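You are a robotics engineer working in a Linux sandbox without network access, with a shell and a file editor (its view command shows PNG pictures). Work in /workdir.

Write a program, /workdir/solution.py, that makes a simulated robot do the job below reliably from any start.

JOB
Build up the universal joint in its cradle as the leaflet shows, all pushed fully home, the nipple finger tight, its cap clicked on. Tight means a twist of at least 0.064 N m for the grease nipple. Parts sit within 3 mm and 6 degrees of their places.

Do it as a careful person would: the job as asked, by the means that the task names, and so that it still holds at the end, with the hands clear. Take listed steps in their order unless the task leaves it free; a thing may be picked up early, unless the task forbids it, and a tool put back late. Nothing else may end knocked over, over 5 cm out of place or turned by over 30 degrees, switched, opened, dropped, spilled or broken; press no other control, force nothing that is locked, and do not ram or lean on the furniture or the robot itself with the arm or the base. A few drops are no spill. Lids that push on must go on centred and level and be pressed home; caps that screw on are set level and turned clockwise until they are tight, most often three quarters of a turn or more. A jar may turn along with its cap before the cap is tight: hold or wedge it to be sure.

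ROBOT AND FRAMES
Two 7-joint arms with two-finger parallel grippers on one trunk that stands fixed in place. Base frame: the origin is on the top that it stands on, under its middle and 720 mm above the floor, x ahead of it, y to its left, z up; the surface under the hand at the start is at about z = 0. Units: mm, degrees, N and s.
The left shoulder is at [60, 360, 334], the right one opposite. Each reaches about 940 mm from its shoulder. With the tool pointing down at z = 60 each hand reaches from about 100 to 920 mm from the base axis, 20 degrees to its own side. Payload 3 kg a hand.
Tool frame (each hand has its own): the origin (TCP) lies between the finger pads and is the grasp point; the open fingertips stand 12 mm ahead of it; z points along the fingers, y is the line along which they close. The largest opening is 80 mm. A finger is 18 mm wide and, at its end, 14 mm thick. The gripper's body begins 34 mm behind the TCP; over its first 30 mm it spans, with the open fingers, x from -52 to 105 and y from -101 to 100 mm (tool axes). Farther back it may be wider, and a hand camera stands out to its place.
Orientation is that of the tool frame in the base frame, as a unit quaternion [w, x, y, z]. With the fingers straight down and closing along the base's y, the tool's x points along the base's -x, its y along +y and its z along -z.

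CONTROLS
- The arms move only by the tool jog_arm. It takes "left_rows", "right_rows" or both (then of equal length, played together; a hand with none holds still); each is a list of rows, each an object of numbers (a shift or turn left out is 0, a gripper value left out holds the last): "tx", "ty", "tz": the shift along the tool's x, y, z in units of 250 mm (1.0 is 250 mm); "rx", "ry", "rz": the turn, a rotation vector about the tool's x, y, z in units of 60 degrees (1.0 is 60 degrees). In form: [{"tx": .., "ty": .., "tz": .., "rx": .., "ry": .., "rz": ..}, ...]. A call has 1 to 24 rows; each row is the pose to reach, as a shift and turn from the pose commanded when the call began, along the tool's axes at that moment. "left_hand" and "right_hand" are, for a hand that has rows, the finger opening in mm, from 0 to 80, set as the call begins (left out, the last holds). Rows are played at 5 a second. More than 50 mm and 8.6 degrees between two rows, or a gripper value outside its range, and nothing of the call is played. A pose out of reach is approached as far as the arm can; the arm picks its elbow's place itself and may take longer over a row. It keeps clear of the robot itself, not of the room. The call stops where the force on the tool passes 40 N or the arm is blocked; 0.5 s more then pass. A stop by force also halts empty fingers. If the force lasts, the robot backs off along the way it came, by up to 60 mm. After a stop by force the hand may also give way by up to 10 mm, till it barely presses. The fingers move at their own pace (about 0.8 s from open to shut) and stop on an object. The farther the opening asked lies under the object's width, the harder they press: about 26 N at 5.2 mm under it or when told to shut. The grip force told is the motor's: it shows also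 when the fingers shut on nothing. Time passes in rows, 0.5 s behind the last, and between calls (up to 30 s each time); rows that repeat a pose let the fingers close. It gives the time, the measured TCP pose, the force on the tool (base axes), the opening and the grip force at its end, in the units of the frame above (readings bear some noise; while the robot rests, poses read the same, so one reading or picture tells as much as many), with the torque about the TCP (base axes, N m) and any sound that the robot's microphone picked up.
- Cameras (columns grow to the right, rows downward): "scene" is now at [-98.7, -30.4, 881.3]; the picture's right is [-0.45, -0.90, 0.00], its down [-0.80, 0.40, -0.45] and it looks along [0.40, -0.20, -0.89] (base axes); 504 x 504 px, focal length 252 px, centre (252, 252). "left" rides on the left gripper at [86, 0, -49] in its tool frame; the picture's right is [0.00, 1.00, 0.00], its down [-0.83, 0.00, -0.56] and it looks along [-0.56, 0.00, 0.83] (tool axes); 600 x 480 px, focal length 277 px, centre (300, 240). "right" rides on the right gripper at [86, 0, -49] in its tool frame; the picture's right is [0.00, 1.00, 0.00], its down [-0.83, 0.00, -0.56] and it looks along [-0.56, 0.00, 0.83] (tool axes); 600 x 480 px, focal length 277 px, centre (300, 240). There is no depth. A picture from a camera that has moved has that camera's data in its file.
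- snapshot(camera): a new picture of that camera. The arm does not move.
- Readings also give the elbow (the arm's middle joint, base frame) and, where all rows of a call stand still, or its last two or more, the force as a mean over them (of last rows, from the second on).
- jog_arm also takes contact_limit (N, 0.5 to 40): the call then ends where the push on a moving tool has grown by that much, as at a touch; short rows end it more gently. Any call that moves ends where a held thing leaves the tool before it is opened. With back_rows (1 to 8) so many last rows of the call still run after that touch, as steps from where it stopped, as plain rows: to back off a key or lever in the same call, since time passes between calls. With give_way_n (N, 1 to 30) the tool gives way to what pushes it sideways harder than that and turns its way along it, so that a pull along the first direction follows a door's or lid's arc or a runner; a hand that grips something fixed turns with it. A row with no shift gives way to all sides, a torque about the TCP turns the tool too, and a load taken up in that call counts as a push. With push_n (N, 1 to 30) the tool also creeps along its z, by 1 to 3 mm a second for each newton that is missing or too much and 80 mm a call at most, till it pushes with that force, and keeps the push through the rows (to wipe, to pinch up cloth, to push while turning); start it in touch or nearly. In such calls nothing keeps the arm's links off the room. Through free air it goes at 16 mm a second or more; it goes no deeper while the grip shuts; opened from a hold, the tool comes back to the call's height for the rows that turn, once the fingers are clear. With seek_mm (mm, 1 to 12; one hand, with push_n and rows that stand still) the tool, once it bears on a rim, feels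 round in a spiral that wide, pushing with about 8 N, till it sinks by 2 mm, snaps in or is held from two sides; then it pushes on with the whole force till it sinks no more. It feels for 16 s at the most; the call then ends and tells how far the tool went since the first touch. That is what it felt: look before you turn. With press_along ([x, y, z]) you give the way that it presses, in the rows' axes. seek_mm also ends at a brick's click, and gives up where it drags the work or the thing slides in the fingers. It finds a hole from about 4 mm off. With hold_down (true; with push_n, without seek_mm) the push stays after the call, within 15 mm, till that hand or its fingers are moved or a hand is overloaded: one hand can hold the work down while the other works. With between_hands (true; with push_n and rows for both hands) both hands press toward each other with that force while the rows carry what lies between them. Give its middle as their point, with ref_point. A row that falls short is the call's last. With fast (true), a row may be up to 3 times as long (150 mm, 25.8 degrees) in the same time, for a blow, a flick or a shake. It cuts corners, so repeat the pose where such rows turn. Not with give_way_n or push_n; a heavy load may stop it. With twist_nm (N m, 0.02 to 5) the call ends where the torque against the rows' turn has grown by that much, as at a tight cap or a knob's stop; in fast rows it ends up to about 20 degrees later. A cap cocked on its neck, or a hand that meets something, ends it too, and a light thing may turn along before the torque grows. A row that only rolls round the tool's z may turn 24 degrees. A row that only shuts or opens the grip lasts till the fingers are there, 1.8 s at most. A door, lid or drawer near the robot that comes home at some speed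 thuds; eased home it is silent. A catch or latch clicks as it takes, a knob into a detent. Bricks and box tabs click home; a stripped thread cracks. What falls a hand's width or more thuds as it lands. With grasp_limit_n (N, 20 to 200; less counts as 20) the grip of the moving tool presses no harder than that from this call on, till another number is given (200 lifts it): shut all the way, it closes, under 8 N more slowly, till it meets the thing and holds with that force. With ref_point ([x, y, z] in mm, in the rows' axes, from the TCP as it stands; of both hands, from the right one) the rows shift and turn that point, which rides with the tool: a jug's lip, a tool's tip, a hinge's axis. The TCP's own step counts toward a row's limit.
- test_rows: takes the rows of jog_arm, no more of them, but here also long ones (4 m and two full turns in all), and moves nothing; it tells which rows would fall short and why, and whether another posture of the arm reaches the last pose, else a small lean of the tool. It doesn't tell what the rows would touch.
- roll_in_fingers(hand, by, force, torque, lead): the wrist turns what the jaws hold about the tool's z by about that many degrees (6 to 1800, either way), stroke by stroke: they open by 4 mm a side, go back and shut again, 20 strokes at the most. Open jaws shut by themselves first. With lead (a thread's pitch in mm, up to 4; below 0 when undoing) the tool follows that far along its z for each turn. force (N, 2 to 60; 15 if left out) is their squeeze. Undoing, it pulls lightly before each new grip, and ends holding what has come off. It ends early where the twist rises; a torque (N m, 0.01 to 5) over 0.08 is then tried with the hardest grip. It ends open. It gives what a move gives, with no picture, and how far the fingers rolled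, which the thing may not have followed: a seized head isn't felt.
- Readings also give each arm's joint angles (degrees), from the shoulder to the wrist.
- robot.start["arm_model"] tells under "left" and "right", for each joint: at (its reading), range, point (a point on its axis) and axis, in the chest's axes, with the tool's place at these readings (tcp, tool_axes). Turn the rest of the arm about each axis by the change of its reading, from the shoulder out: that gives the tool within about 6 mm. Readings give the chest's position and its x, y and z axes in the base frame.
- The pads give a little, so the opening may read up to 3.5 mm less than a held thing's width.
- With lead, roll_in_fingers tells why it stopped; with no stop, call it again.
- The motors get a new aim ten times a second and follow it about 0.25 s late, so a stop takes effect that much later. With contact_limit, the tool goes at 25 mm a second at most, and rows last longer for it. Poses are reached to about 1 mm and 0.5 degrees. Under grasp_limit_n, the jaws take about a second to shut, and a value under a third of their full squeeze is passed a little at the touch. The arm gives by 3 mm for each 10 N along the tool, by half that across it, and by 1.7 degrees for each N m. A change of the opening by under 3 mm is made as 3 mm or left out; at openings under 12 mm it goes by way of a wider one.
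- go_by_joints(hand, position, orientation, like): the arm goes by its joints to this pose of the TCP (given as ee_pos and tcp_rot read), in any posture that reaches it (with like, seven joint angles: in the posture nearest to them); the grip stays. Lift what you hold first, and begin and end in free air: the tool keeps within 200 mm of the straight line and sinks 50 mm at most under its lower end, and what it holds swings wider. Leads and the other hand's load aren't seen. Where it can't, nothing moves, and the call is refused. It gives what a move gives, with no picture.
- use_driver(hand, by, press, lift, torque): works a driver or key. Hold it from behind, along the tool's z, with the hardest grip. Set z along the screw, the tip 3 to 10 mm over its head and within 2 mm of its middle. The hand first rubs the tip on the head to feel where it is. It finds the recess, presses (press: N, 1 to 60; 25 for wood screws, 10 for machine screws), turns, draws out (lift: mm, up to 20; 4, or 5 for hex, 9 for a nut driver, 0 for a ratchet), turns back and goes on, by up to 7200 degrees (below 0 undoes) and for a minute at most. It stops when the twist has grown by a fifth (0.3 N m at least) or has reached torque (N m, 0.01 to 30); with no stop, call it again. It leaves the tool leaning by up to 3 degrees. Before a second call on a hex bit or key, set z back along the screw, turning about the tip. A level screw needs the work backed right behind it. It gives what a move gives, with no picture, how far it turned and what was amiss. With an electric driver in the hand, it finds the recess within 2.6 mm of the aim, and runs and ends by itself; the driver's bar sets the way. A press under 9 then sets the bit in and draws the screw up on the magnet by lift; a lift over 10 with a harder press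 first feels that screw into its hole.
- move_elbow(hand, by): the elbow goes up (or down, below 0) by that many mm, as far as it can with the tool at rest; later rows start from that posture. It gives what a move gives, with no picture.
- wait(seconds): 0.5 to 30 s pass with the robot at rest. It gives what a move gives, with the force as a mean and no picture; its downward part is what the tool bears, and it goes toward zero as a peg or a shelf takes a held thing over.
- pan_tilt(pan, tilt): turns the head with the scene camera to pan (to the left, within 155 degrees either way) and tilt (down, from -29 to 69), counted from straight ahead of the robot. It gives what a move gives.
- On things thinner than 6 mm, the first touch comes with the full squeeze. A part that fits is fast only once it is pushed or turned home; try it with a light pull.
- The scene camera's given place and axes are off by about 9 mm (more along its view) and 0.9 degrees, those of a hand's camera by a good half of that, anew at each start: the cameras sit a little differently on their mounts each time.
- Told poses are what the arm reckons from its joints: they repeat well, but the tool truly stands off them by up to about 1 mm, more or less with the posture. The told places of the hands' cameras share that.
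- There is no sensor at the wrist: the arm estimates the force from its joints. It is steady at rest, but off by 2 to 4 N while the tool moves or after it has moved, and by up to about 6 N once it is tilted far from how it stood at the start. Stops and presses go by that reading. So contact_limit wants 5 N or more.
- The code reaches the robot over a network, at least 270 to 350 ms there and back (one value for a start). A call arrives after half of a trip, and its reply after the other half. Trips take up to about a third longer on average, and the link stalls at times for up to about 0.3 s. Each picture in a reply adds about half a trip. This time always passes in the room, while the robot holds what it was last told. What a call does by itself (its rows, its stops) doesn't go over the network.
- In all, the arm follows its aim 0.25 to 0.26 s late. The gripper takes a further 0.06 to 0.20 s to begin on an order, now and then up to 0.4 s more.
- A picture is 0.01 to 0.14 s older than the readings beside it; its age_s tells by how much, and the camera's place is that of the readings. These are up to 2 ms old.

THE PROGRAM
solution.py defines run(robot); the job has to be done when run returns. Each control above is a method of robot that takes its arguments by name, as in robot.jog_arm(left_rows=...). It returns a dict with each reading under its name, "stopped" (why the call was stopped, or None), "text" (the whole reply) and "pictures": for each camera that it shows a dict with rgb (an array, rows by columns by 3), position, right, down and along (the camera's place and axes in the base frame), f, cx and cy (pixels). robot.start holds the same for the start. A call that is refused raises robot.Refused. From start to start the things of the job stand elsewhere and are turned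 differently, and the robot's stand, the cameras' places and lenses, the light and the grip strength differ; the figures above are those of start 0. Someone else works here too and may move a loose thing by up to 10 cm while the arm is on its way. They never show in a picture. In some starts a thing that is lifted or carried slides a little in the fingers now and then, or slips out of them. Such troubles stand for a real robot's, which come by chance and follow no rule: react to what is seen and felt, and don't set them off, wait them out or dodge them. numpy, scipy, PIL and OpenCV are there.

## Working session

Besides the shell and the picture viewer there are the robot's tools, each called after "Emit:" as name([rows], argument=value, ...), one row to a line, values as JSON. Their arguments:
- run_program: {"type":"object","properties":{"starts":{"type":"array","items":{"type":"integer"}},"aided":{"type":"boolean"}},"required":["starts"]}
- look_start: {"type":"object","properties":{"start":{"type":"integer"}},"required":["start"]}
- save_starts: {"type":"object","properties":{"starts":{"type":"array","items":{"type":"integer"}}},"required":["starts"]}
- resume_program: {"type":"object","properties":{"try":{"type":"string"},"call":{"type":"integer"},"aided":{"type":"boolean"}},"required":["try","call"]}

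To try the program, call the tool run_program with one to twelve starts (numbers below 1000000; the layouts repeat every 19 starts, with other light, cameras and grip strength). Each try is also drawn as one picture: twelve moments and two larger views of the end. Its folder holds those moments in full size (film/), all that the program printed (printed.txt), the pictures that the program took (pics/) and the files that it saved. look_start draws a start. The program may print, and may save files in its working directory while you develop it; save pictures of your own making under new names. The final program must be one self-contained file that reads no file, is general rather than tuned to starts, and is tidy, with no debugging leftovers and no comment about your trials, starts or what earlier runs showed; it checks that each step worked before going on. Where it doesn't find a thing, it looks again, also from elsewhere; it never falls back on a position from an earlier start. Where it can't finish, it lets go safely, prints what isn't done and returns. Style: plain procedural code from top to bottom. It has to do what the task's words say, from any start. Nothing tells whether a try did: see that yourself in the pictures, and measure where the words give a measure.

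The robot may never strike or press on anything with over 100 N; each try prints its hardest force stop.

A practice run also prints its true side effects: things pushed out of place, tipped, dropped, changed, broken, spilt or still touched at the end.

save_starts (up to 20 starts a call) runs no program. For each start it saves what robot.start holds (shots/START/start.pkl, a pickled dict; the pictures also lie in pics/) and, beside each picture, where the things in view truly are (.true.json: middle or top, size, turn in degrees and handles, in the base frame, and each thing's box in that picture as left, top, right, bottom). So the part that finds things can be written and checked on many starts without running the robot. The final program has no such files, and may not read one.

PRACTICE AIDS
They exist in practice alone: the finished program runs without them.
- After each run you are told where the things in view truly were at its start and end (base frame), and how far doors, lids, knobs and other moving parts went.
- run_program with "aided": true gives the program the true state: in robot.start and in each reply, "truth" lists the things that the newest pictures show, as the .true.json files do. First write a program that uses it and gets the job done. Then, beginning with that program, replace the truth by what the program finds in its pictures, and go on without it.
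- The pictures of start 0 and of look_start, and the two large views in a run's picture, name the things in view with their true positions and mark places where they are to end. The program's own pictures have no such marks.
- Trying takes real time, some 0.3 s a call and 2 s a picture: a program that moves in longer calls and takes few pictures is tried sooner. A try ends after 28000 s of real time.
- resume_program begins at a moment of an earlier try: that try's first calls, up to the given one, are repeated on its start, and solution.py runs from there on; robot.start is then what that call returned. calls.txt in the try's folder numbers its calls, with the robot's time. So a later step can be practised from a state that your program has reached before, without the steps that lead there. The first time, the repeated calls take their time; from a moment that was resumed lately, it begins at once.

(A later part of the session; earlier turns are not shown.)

View /workdir/runs/046_start4021/film.png

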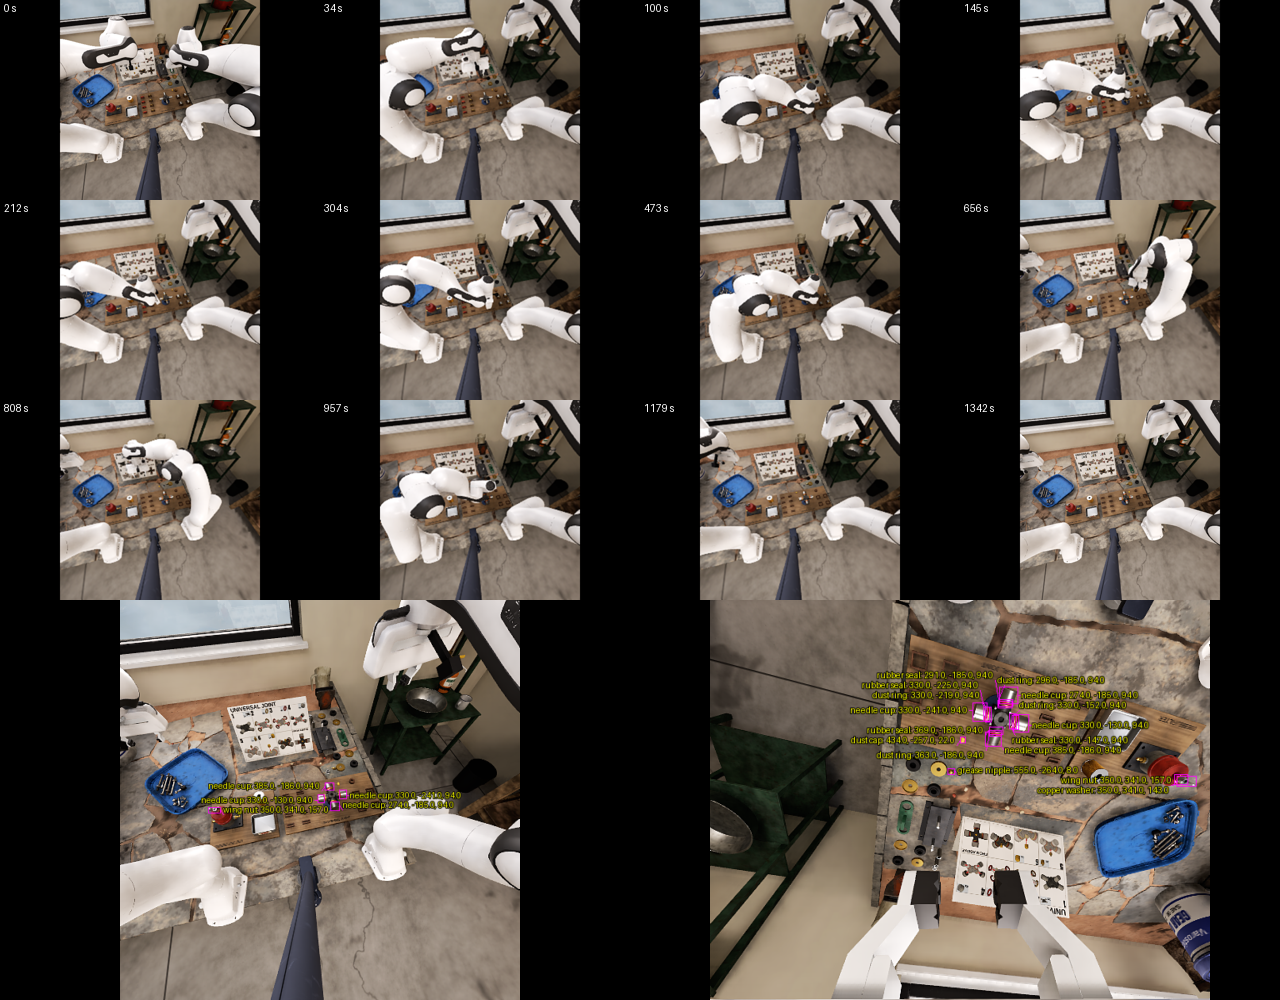

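```bash
cd /workdir; ls runs/046_start4021 | head; ls runs/046_start4021/pics | tail -60 | tr '\n' ' '; cut -c1-200 runs/046_start4021/calls.txt | sed -n 335,420p; cat src/67_searching.py
```

```text
calls.txt
film
film.png
pics
printed.txt
solution.py
532_left.json 532_left.png 536_left.json 536_left.png 545_left.json 545_left.png 547_left.json 547_left.png 555_left.json 555_left.png 562_left.json 562_left.png 566_left.json 566_left.png 568_left.json 568_left.png 570_left.json 570_left.png 575_left.json 575_left.png 577_left.json 577_left.png 579_left.json 579_left.png 584_left.json 584_left.png 598_right.json 598_right.png 602_right.json 602_right.png 604_right.json 604_right.png 606_right.json 606_right.png 610_right.json 610_right.png 614_right.json 614_right.png 618_right.json 618_right.png 624_right.json 624_right.png 629_right.json 629_right.png 631_right.json 631_right.png 633_right.json 633_right.png 636_right.json 636_right.png 645_right.json 645_right.png 647_right.json 647_right.png 653_right.json 653_right.png 656_right.json 656_right.png 663_right.json 663_right.png 335 686.1 s snapshot
336 688.5 s jog_arm
337 688.9 s snapshot
338 691.3 s jog_arm
339 691.6 s snapshot
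340 702.2 s go_by_joints
341 702.5 s test_rows
342 704.0 s jog_arm
343 704.3 s snapshot
344 709.2 s go_by_joints
345 709.6 s test_rows
346 711.0 s jog_arm
347 711.4 s snapshot
348 716.5 s go_by_joints
349 718.8 s go_by_joints
350 719.1 s test_rows
351 720.6 s jog_arm
352 721.0 s snapshot
353 726.2 s go_by_joints
354 726.5 s test_rows
355 728.0 s jog_arm
356 728.3 s snapshot
357 735.0 s go_by_joints
358 735.3 s test_rows
359 736.8 s jog_arm
360 737.1 s snapshot
361 739.5 s jog_arm
362 739.9 s snapshot
363 742.4 s jog_arm
364 742.8 s snapshot
365 755.7 s go_by_joints
366 758.6 s go_by_joints
367 759.0 s test_rows
368 760.4 s jog_arm
369 760.7 s snapshot
370 767.1 s go_by_joints
371 767.4 s test_rows
372 768.9 s jog_arm
373 769.3 s snapshot
374 774.7 s go_by_joints
375 775.0 s test_rows
376 776.5 s jog_arm
377 776.8 s snapshot
378 782.0 s go_by_joints
379 784.6 s go_by_joints
380 787.3 s go_by_joints
381 789.4 s go_by_joints
382 789.8 s test_rows
383 792.0 s jog_arm
384 792.4 s snapshot
385 798.7 s go_by_joints
386 799.0 s test_rows
387 801.2 s jog_arm
388 801.6 s snapshot
389 807.7 s go_by_joints
390 808.1 s test_rows
391 809.5 s jog_arm
392 809.9 s snapshot
393 815.2 s go_by_joints
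394 817.7 s go_by_joints
395 819.3 s go_by_joints
396 820.9 s go_by_joints
397 823.1 s go_by_joints
398 824.6 s go_by_joints
399 825.0 s test_rows
400 826.4 s jog_arm
401 826.8 s snapshot
402 829.1 s jog_arm
403 829.5 s snapshot
404 831.9 s jog_arm
405 832.2 s snapshot
406 848.5 s go_by_joints
407 848.9 s test_rows
408 849.2 s snapshot
409 853.4 s jog_arm
410 856.7 s jog_arm
411 858.5 s jog_arm
412 860.4 s jog_arm
413 862.2 s go_by_joints
414 862.6 s test_rows
415 862.9 s snapshot
416 866.6 s jog_arm
417 872.3 s jog_arm
418 875.1 s jog_arm
419 878.6 s go_by_joints
420 879.0 s test_rows

# ---------------------------------------------------------------- searching for loose parts

# The angles from the upright at which the axis of a loose part may stand; rings may lean on something.
PITCHES = {"dust ring": range(0, 91, 15), "seal": range(0, 91, 15), "cup": (0, 20, 70, 90, 110, 160, 180),
           "nipple": (0, 45, 75, 90, 105, 135), "cap": (0, 90, 180)}
MOUTH = {"cup": 14.3, "cap": 3.5}


def spot(view, kind, margin):
    """Where a picture may show a loose part, on the board or within a margin of it, as (score, pose)."""
    bare = wiped(view, kind, known_tubes())
    tiles = on_ground(place(STATE["kit"], grid((420, 480, 0), 30) + X * 20))
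    visible = in_sight(bare, project(bare, tiles[:, None] + circle(30, 8) + Z * 15)).all(axis=1)
    tiles = tiles[visible & (off_board(tiles) <= margin) & (clutter_height(tiles, 0, 0) == 0) & ~over_cross(tiles)]
    if kind in COLOURFUL and len(tiles):
        tints = np.sort(tint(bare, COLOUR[kind], tiles[:, None] + grid((15, 15, 0), 2.5) + Z * 8))
        tiles = tiles[np.argsort(np.maximum(np.median(tints, axis=1), np.median(tints)) - tints[:, -8])[:10]]
    pitches, found = [pitch for pitch in PITCHES[kind] if pitch % 30 == 0], []
    for tile in tiles:
        poses = resting_poses(kind, tile, pitches, 20)
        pose, score = search_pose([bare], PART_TUBES[kind], poses, grid((18, 18, 0), 2), kind=kind)
        found.append((score + colour_contrast(bare, kind, pose)[0] - (0.6 if kind in COLOURFUL else 0.4), pose))
    spot.last = sorted(found, key=lambda spotted: -spotted[0])  # DEV
    return found


def mouth_shows(view, kind, pose):
    """Over zero if the end of a cup or cap that faces the camera is open or closed as its pose has it, else under."""
    facing = unit(camera_of(view)[0] - pose[0]) @ pose[1][:, 2]
    mouth = moved(rims((np.sign(facing) * HALF[kind], MOUTH[kind])), pose)
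    return facing * (0.33 - support(view, mouth)) if len(outline(view, mouth, known_tubes())[0]) > 8 else 0


def settled(views, kind, pose, cover):
    """A rough pose of a loose part, made exact. One that is nearly at rest on the ground is taken to be so."""
    tubes, spread = PART_TUBES[kind], (3, 3, 3, 8, 8, 0.01)
    pose = fit_pose(views, tubes, pose, spread, cover, (4, 2.5, 2, 1.5))
    if kind in MOUTH and sum(mouth_shows(view, kind, pose) for view in views) < 0:
        pose = fit_pose(views, tubes, (pose[0], pose[1] @ about(X, 180)), spread, cover, (2, 1.5))
    rests = resting_poses(kind, on_ground(pose[0]), (0, 90, 180), 1)
    rest = min(rests, key=lambda rest: angle_between(rest[1][:, 2], pose[1][:, 2]))
    near = angle_between(rest[1][:, 2], pose[1][:, 2]) < 8 and -5 < pose[0][2] - rest[0][2] < 2.5
    return pose, rest if near else (pose[0], upright(pose[1][:, 2]))


def measure_loose(views, kind, guess):
    """How surely (up to 1) close pictures show a loose part near a point, and its pose."""
    tubes, known = PART_TUBES[kind], [] if over_cross(guess) else known_tubes()
    bare, views = [wiped(view, kind, known) for view in views], [deglared(view, kind) for view in views]
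    cover, sightings = known + holder_tubes(), []
    ground = on_ground(guess) + Z * 10 * (kind == "cap" and over_cross(guess))
    rough = [search_pose(bare, tubes, resting_poses(kind, ground, [pitch], 15),
                         grid((18, 18, 4), (3, 3, 4)) + Z * 4, blur=2.0, kind=kind) for pitch in PITCHES[kind]]
    for pose, _ in sorted(rough, key=lambda found: -found[1])[:3]:
        tilted = [(pose[0], pose[1] @ turn(tilt)) for tilt in grid((10, 10, 0), 5)]
        pose, rest = settled(views, kind, search_pose(bare, tubes, tilted, grid((3, 3, 4), 1), kind=kind)[0], cover)
        shares = [support(view, moved(tubes, pose), cover) for view in views]
        colours = [colour_contrast(view, kind, pose, cover)[0] if kind in COLOURFUL else min(shares) for view in views]
        sightings.append(((np.mean(shares) + np.median(colours)) / 2, rest, shares, colours))  # DEV
        continue  # DEV
        sightings.append(((np.mean(shares) + np.median(colours)) / 2, rest))
    q, pose, shares, colours = max(sightings, key=lambda sighting: sighting[0])  # DEV
    print('   loose', kind, round(q, 2), [round(float(s[0]), 2) for s in sightings], pose[0].round(1), pose[1][:, 2].round(2), np.round(shares, 2), np.round(colours, 2))  # DEV
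    for view in views: shown(view, moved(tubes, pose), cover)  # DEV
    return q, pose  # DEV
    return max(sightings, key=lambda sighting: sighting[0])


def find_cross_again(robot, hands):
    """Looks for the cross from higher up, in case the kit has been moved. Gives the picture, or None."""
    before = STATE["cross"]
    for view in look_from_above(robot, hands, [(before[0], 300)]):
        search_cross(view, 120)
        STATE["cross"] = fit_pose([view], cross_model(), STATE["cross"], (5, 5, 0.3, 0.1, 0.1, 4), cross_cover())
        if support(view, moved(cross_model(), STATE["cross"]), cross_cover()) > 0.4:
            # The cross has a little play in its cradle, so a small turn of it is no turn of the kit.
            (centre, axes), (level, kit_axes) = STATE["cross"], STATE["kit"]
            turned = length(turn_vector(axes @ kit_axes.T)) > 3
            STATE["kit"] = np.r_[centre[:2], level[2]], axes if turned else kit_axes
            measure_kit([view])
            return view
        STATE["cross"] = before
    return None


def examine(robot, kind, guess):
    """Looks closely, from three sides, at something that may be a lost part. Tells how surely it is, and its pose."""
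    outward = unit((guess - STATE["cross"][0]) * [1, 1, 0] + X)
    targets = [(guess + outward * out + np.cross(Z, outward) * side, 190) for out, side in ((0, -70), (80, 0), (0, 70))]
    # On top of the cross, the hub looks much like a cup and the nipple much like the cap.
    views = [] if over_cross(guess) and kind == "cup" else look_from_above(robot, HANDS, targets, [80] * 3)
    print('   examined', guess.round(), [view['n'] for view in views], None, near(robot.snapshot(camera=views[0]['camera']), guess, 40) if views and 'truth' in robot.start else '')  # DEV
    quality, pose = measure_loose(views, kind, guess) if views else (0, None)
    if views and kind == "cap" and over_cross(pose[0]) and sum(shows_bare_nipple(view, pose) for view in views) > 1:
        return 0, None
    return quality, pose


def guesses_for(robot, part):
    """The points at which a lost part may lie: where it was last known, then on the board, then round it."""
    kind, guesses = part["kind"], [on_ground(pose_of(part)[0]) + Z * 10]
    yield guesses[0]
    board = [part["pose"][0][:2], (20, 0), (20, 170), (20, -170)]
    surroundings = itertools.product((-130, 170), (-200, 0, 200))
    for lookouts, margin in ((board, 20), (surroundings, 300)):
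        spotted = [(0.5, seat(Z, CROSS_TOP))]
        for x, y in lookouts:
            for view in look_from_above(robot, HANDS, [(place(STATE["kit"], (x, y, BOARD_TOP)), 290)], [80]):
                spotted += spot(view, kind, margin)
                print(f'   spotted v{view["n"]}', [(round(float(score), 2), pose[0].round().tolist()) for score, pose in spotted[:0] + spot.last[:4]])  # DEV
        most = len(guesses) + 6
        for score, (guess, _) in sorted(spotted, key=lambda found: -found[0]):
            if score > 0.1 and len(guesses) < most and all(length(guess - earlier) > 14 for earlier in guesses):
                guesses.append(guess)
                yield guess


def search_part(robot, part):
    """Looks for a lost part, first on its seat if it was near that. Tells whether it was found."""
    find_cross_again(robot, HANDS)
    kind, best = part["kind"], (0, None)
    if part["seat"] is not None and length(pose_of(part)[0] - seat(part["seat"], ENGAGED[kind])[0]) < 40:
        for view in look_from_above(robot, HANDS, [(STATE["cross"][0], 190)], [80]):
            if measure_cross(view) and measure_seated(view, part, HOME[kind] - 1.5, ENGAGED[kind] + 5, 0.1):
                return True
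    for guess in guesses_for(robot, part):
        found = examine(robot, kind, guess)
        if 0.45 < found[0] < (0.75 if length((found[1][0] - guess)[:2]) > 10 else 0.62):
            found = examine(robot, kind, found[1][0])
        best = max(best, found, key=lambda sighting: sighting[0])
        if best[0] > 0.62:
            break
    if best[0] <= 0.56:
        return False
    centre, axes = best[1]
    # A ring looks the same from both sides, so it is taken to face the way that it last did.
    if kind in RINGS and axes[:, 2] @ pose_of(part)[1][:, 2] < 0:
        axes = axes @ about(X, 180)
    note_pose(part, "kit", (centre, axes))
    return True
```

```bash
cd /workdir; cat dev/mont.py | head -40; ls runs/046_start4021/pics/*.png | awk -F/ '{print $4}' | awk -F_ '$1>=330' | tr '\n' ' '; sed -n '300,336p;406,620p' runs/046_start4021/calls.txt | awk '{printf "%s:%s:%s ", $1,$2,$4}'
```

```text
import sys,pickle,numpy as np,cv2
# usage: mont.py out cols scale [crop=x0,y0,x1,y1] [rot] files...
out,cols,sc=sys.argv[1],int(sys.argv[2]),float(sys.argv[3])
crop=None;rot=False;ims=[];gam=1
for f in sys.argv[4:]:
    if f.startswith('crop='): crop=[int(v) for v in f[5:].split(',')] if f[5:] else None; continue
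    if f.startswith('gam='): gam=float(f[4:]); continue
    if f=='rot': rot=True; continue
    if f.endswith('.pkl'): im=pickle.load(open(f,'rb'))[0]['rgb'][:,:,::-1].copy()
    else: im=cv2.imread(f)
    if crop: im=im[crop[1]:crop[3],crop[0]:crop[2]]
    if rot: im=im[::-1,::-1]
    if gam!=1: im=(255*(im/255.)**gam).astype(np.uint8)
    im=cv2.resize(im,None,fx=sc,fy=sc,interpolation=cv2.INTER_CUBIC if sc>1 else cv2.INTER_AREA)
    cv2.putText(im,f.split('/')[-1][:-4],(3,12),0,0.45,(0,255,0),1)
    ims.append(im)
H=max(i.shape[0] for i in ims);W=max(i.shape[1] for i in ims)
rows=(len(ims)+cols-1)//cols
M=np.zeros((rows*H,cols*W,3),np.uint8)
for k,i in enumerate(ims): M[k//cols*H:k//cols*H+i.shape[0],k%cols*W:k%cols*W+i.shape[1]]=i
cv2.imwrite(out,M)
335_left.png 337_left.png 340_left.png 346_right.png 353_right.png 355_right.png 358_right.png 361_right.png 364_right.png 372_right.png 381_left.png 383_left.png 386_left.png 390_left.png 394_left.png 399_left.png 404_left.png 408_left.png 410_left.png 412_left.png 417_left.png 422_left.png 426_left.png 433_right.png 437_right.png 442_right.png 451_left.png 453_left.png 455_left.png 458_left.png 466_left.png 472_left.png 476_left.png 478_left.png 481_left.png 486_left.png 494_left.png 499_left.png 501_left.png 503_left.png 508_left.png 510_left.png 512_left.png 515_left.png 524_left.png 528_left.png 530_left.png 532_left.png 536_left.png 545_left.png 547_left.png 555_left.png 562_left.png 566_left.png 568_left.png 570_left.png 575_left.png 577_left.png 579_left.png 584_left.png 598_right.png 602_right.png 604_right.png 606_right.png 610_right.png 614_right.png 618_right.png 624_right.png 629_right.png 631_right.png 633_right.png 636_right.png 645_right.png 647_right.png 653_right.png 656_right.png 663_right.png 300:613.0:go_by_joints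 301:613.4:test_rows 302:613.7:snapshot 303:618.6:jog_arm 304:620.2:jog_arm 305:622.3:jog_arm 306:625.2:go_by_joints 307:625.5:test_rows 308:625.8:snapshot 309:629.9:jog_arm 310:630.2:snapshot 311:636.8:jog_arm 312:640.1:jog_arm 313:640.5:snapshot 314:644.6:go_by_joints 315:645.0:test_rows 316:645.3:snapshot 317:651.6:go_by_joints 318:652.0:test_rows 319:652.4:snapshot 320:656.3:jog_arm 321:658.1:jog_arm 322:660.2:jog_arm 323:661.8:go_by_joints 324:664.4:go_by_joints 325:664.8:test_rows 326:665.1:snapshot 327:674.9:go_by_joints 328:676.5:go_by_joints 329:678.0:go_by_joints 330:680.4:go_by_joints 331:682.0:go_by_joints 332:683.6:go_by_joints 333:684.0:test_rows 334:685.8:jog_arm 335:686.1:snapshot 336:688.5:jog_arm 406:848.5:go_by_joints 407:848.9:test_rows 408:849.2:snapshot 409:853.4:jog_arm 410:856.7:jog_arm 411:858.5:jog_arm 412:860.4:jog_arm 413:862.2:go_by_joints 414:862.6:test_rows 415:862.9:snapshot 416:866.6:jog_arm 417:872.3:jog_arm 418:875.1:jog_arm 419:878.6:go_by_joints 420:879.0:test_rows 421:879.3:snapshot 422:892.6:go_by_joints 423:893.0:test_rows 424:895.0:jog_arm 425:895.4:snapshot 426:897.8:jog_arm 427:898.2:snapshot 428:900.6:jog_arm 429:900.9:snapshot 430:920.4:go_by_joints 431:923.0:go_by_joints 432:924.5:go_by_joints 433:924.8:test_rows 434:925.1:snapshot 435:929.1:jog_arm 436:933.0:jog_arm 437:937.1:jog_arm 438:938.5:jog_arm 439:940.3:jog_arm 440:944.2:go_by_joints 441:944.6:test_rows 442:944.9:snapshot 443:957.3:go_by_joints 444:957.6:test_rows 445:959.0:jog_arm 446:959.4:snapshot 447:961.8:jog_arm 448:962.1:snapshot 449:964.5:jog_arm 450:964.8:snapshot 451:979.6:go_by_joints 452:980.8:go_by_joints 453:981.1:test_rows 454:982.6:jog_arm 455:982.9:snapshot 456:985.3:jog_arm 457:985.7:snapshot 458:988.1:jog_arm 459:988.4:snapshot 460:1001.9:go_by_joints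 461:1002.2:test_rows 462:1002.5:snapshot 463:1006.5:jog_arm 464:1009.8:jog_arm 465:1011.6:jog_arm 466:1014.5:jog_arm 467:1016.7:go_by_joints 468:1018.5:go_by_joints 469:1018.9:test_rows 470:1019.2:snapshot 471:1030.2:go_by_joints 472:1030.5:test_rows 473:1032.4:jog_arm 474:1032.7:snapshot 475:1035.2:jog_arm 476:1035.5:snapshot 477:1037.9:jog_arm 478:1038.3:snapshot 479:1053.3:go_by_joints 480:1054.7:go_by_joints 481:1055.0:test_rows 482:1055.4:snapshot 483:1059.6:jog_arm 484:1061.4:jog_arm 485:1063.4:jog_arm 486:1064.7:go_by_joints 487:1066.0:go_by_joints 488:1067.3:go_by_joints 489:1067.6:test_rows 490:1068.0:snapshot 491:1072.5:jog_arm 492:1072.9:snapshot 493:1076.8:jog_arm 494:1077.9:jog_arm 495:1079.8:jog_arm 496:1081.2:go_by_joints 497:1082.7:go_by_joints 498:1084.0:go_by_joints 499:1084.4:test_rows 500:1084.7:snapshot 501:1088.7:jog_arm 502:1093.2:jog_arm 503:1096.0:jog_arm 504:1098.5:go_by_joints 505:1100.7:go_by_joints 506:1101.0:test_rows 507:1101.4:snapshot 508:1111.3:go_by_joints 509:1111.6:test_rows 510:1113.7:jog_arm 511:1114.1:snapshot 512:1116.5:jog_arm 513:1116.8:snapshot 514:1119.3:jog_arm 515:1119.6:snapshot 516:1132.1:go_by_joints 517:1132.4:test_rows 518:1133.9:jog_arm 519:1134.2:snapshot 520:1136.6:jog_arm 521:1137.0:snapshot 522:1139.4:jog_arm 523:1139.7:snapshot 524:1155.5:go_by_joints 525:1157.1:go_by_joints 526:1158.5:go_by_joints 527:1158.8:test_rows 528:1159.2:snapshot 529:1162.9:jog_arm 530:1166.4:jog_arm 531:1170.5:jog_arm 532:1171.9:jog_arm 533:1173.8:jog_arm 534:1176.4:go_by_joints 535:1177.9:go_by_joints 536:1179.3:go_by_joints 537:1180.9:go_by_joints 538:1182.7:go_by_joints 539:1184.3:go_by_joints 540:1184.6:test_rows 541:1184.9:snapshot 542:1195.4:go_by_joints 543:1195.7:test_rows 544:1197.2:jog_arm 545:1197.5:snapshot 546:1199.9:jog_arm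 547:1200.3:snapshot 548:1202.7:jog_arm 549:1203.0:snapshot 550:1216.9:go_by_joints 551:1217.3:test_rows 552:1218.7:jog_arm 553:1219.0:snapshot 554:1223.9:go_by_joints 555:1224.2:test_rows 556:1225.7:jog_arm 557:1226.0:snapshot 558:1231.3:go_by_joints 559:1231.6:test_rows 560:1233.1:jog_arm 561:1233.4:snapshot 562:1238.7:go_by_joints 563:1241.0:go_by_joints 564:1241.4:test_rows 565:1243.6:jog_arm 566:1243.9:snapshot 567:1249.3:go_by_joints 568:1250.6:go_by_joints 569:1251.0:test_rows 570:1252.4:jog_arm 571:1252.7:snapshot 572:1255.1:jog_arm 573:1255.5:snapshot 574:1257.9:jog_arm 575:1258.2:snapshot 576:1271.0:go_by_joints 577:1271.3:test_rows 578:1271.6:snapshot 579:1275.5:jog_arm 580:1278.7:jog_arm 581:1280.3:jog_arm 582:1282.5:jog_arm 583:1284.6:go_by_joints 584:1287.8:go_by_joints 585:1289.6:go_by_joints 586:1289.9:test_rows 587:1290.2:snapshot 588:1294.8:jog_arm 589:1295.1:snapshot 590:1299.7:jog_arm 591:1300.9:jog_arm 592:1302.7:jog_arm 593:1304.3:go_by_joints 594:1304.7:test_rows 595:1305.0:snapshot 596:1309.3:jog_arm 597:1309.7:snapshot 598:1314.5:jog_arm 599:1315.8:jog_arm 600:1317.6:jog_arm 601:1320.9:go_by_joints 602:1324.1:go_by_joints 603:1324.4:test_rows 604:1324.8:snapshot 605:1328.6:jog_arm 606:1334.2:jog_arm 607:1337.0:jog_arm 608:1339.2:go_by_joints 609:1341.5:go_by_joints 
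```

```bash
cd /workdir/runs/046_start4021/pics; ls *.png | wc -l; ls *.png | awk -F_ '$1>=300' | sed -n 1,200p | tr '\n' ' '; python3 /workdir/dev/mont.py /workdir/m1.png 5 0.5 $(ls *.png | awk -F_ '$1>=335 && $1<=458')
```

```text
147
306_right.png 313_right.png 315_right.png 319_right.png 327_left.png 335_left.png 337_left.png 340_left.png 346_right.png 353_right.png 355_right.png 358_right.png 361_right.png 364_right.png 372_right.png 381_left.png 383_left.png 386_left.png 390_left.png 394_left.png 399_left.png 404_left.png 408_left.png 410_left.png 412_left.png 417_left.png 422_left.png 426_left.png 433_right.png 437_right.png 442_right.png 451_left.png 453_left.png 455_left.png 458_left.png 466_left.png 472_left.png 476_left.png 478_left.png 481_left.png 486_left.png 494_left.png 499_left.png 501_left.png 503_left.png 508_left.png 510_left.png 512_left.png 515_left.png 524_left.png 528_left.png 530_left.png 532_left.png 536_left.png 545_left.png 547_left.png 555_left.png 562_left.png 566_left.png 568_left.png 570_left.png 575_left.png 577_left.png 579_left.png 584_left.png 598_right.png 602_right.png 604_right.png 606_right.png 610_right.png 614_right.png 618_right.png 624_right.png 629_right.png 631_right.png 633_right.png 636_right.png 645_right.png 647_right.png 653_right.png 656_right.png 663_right.png 
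```

View /workdir/m1.png

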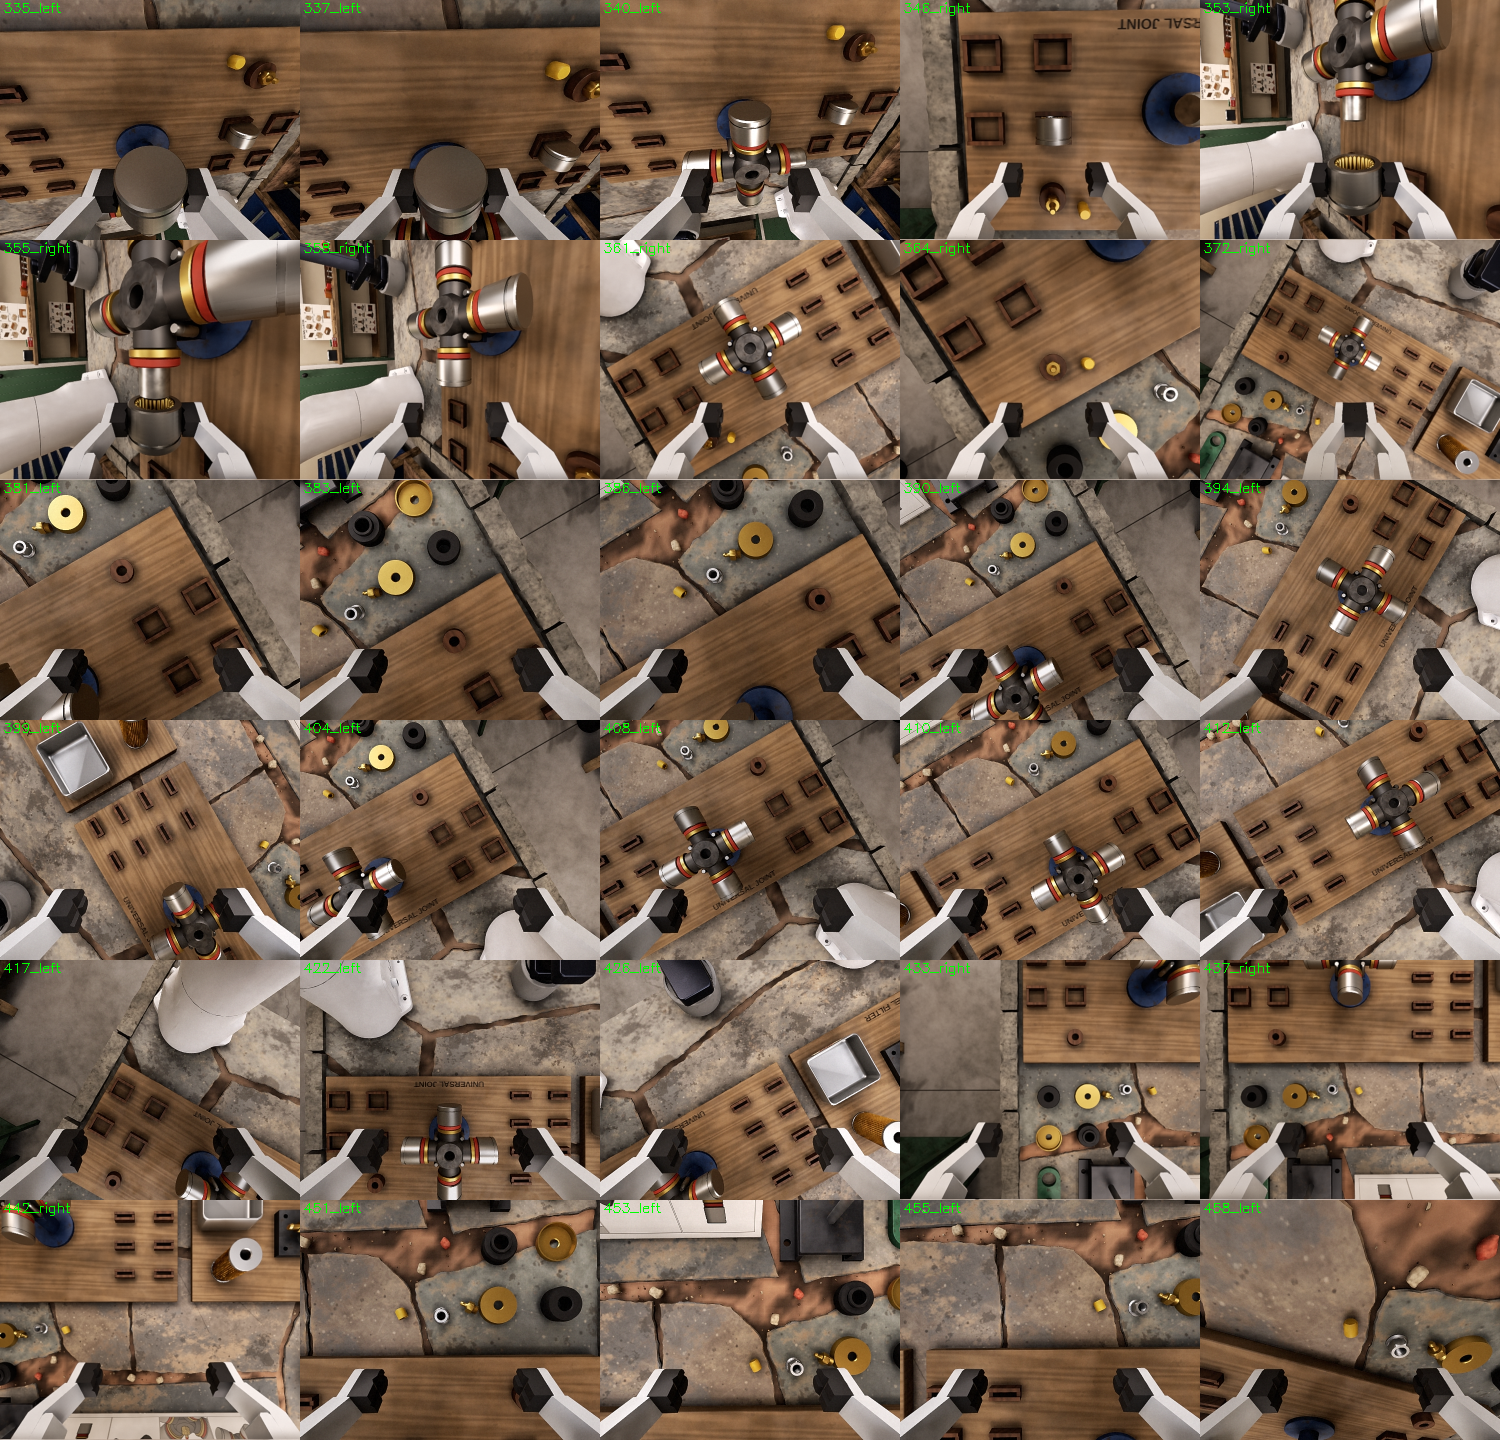

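```bash
cd /workdir/runs/046_start4013/pics; ls *.png | wc -l; python3 /workdir/dev/mont.py /workdir/m1.png 10 0.3 $(ls *.png | sed -n 1,100p); cd ../../046_start4015/pics;  ls *.png | wc -l; python3 /workdir/dev/mont.py /workdir/m2.png 10 0.3 $(ls *.png | sed -n 30,139p)
```

```text
139
161
```

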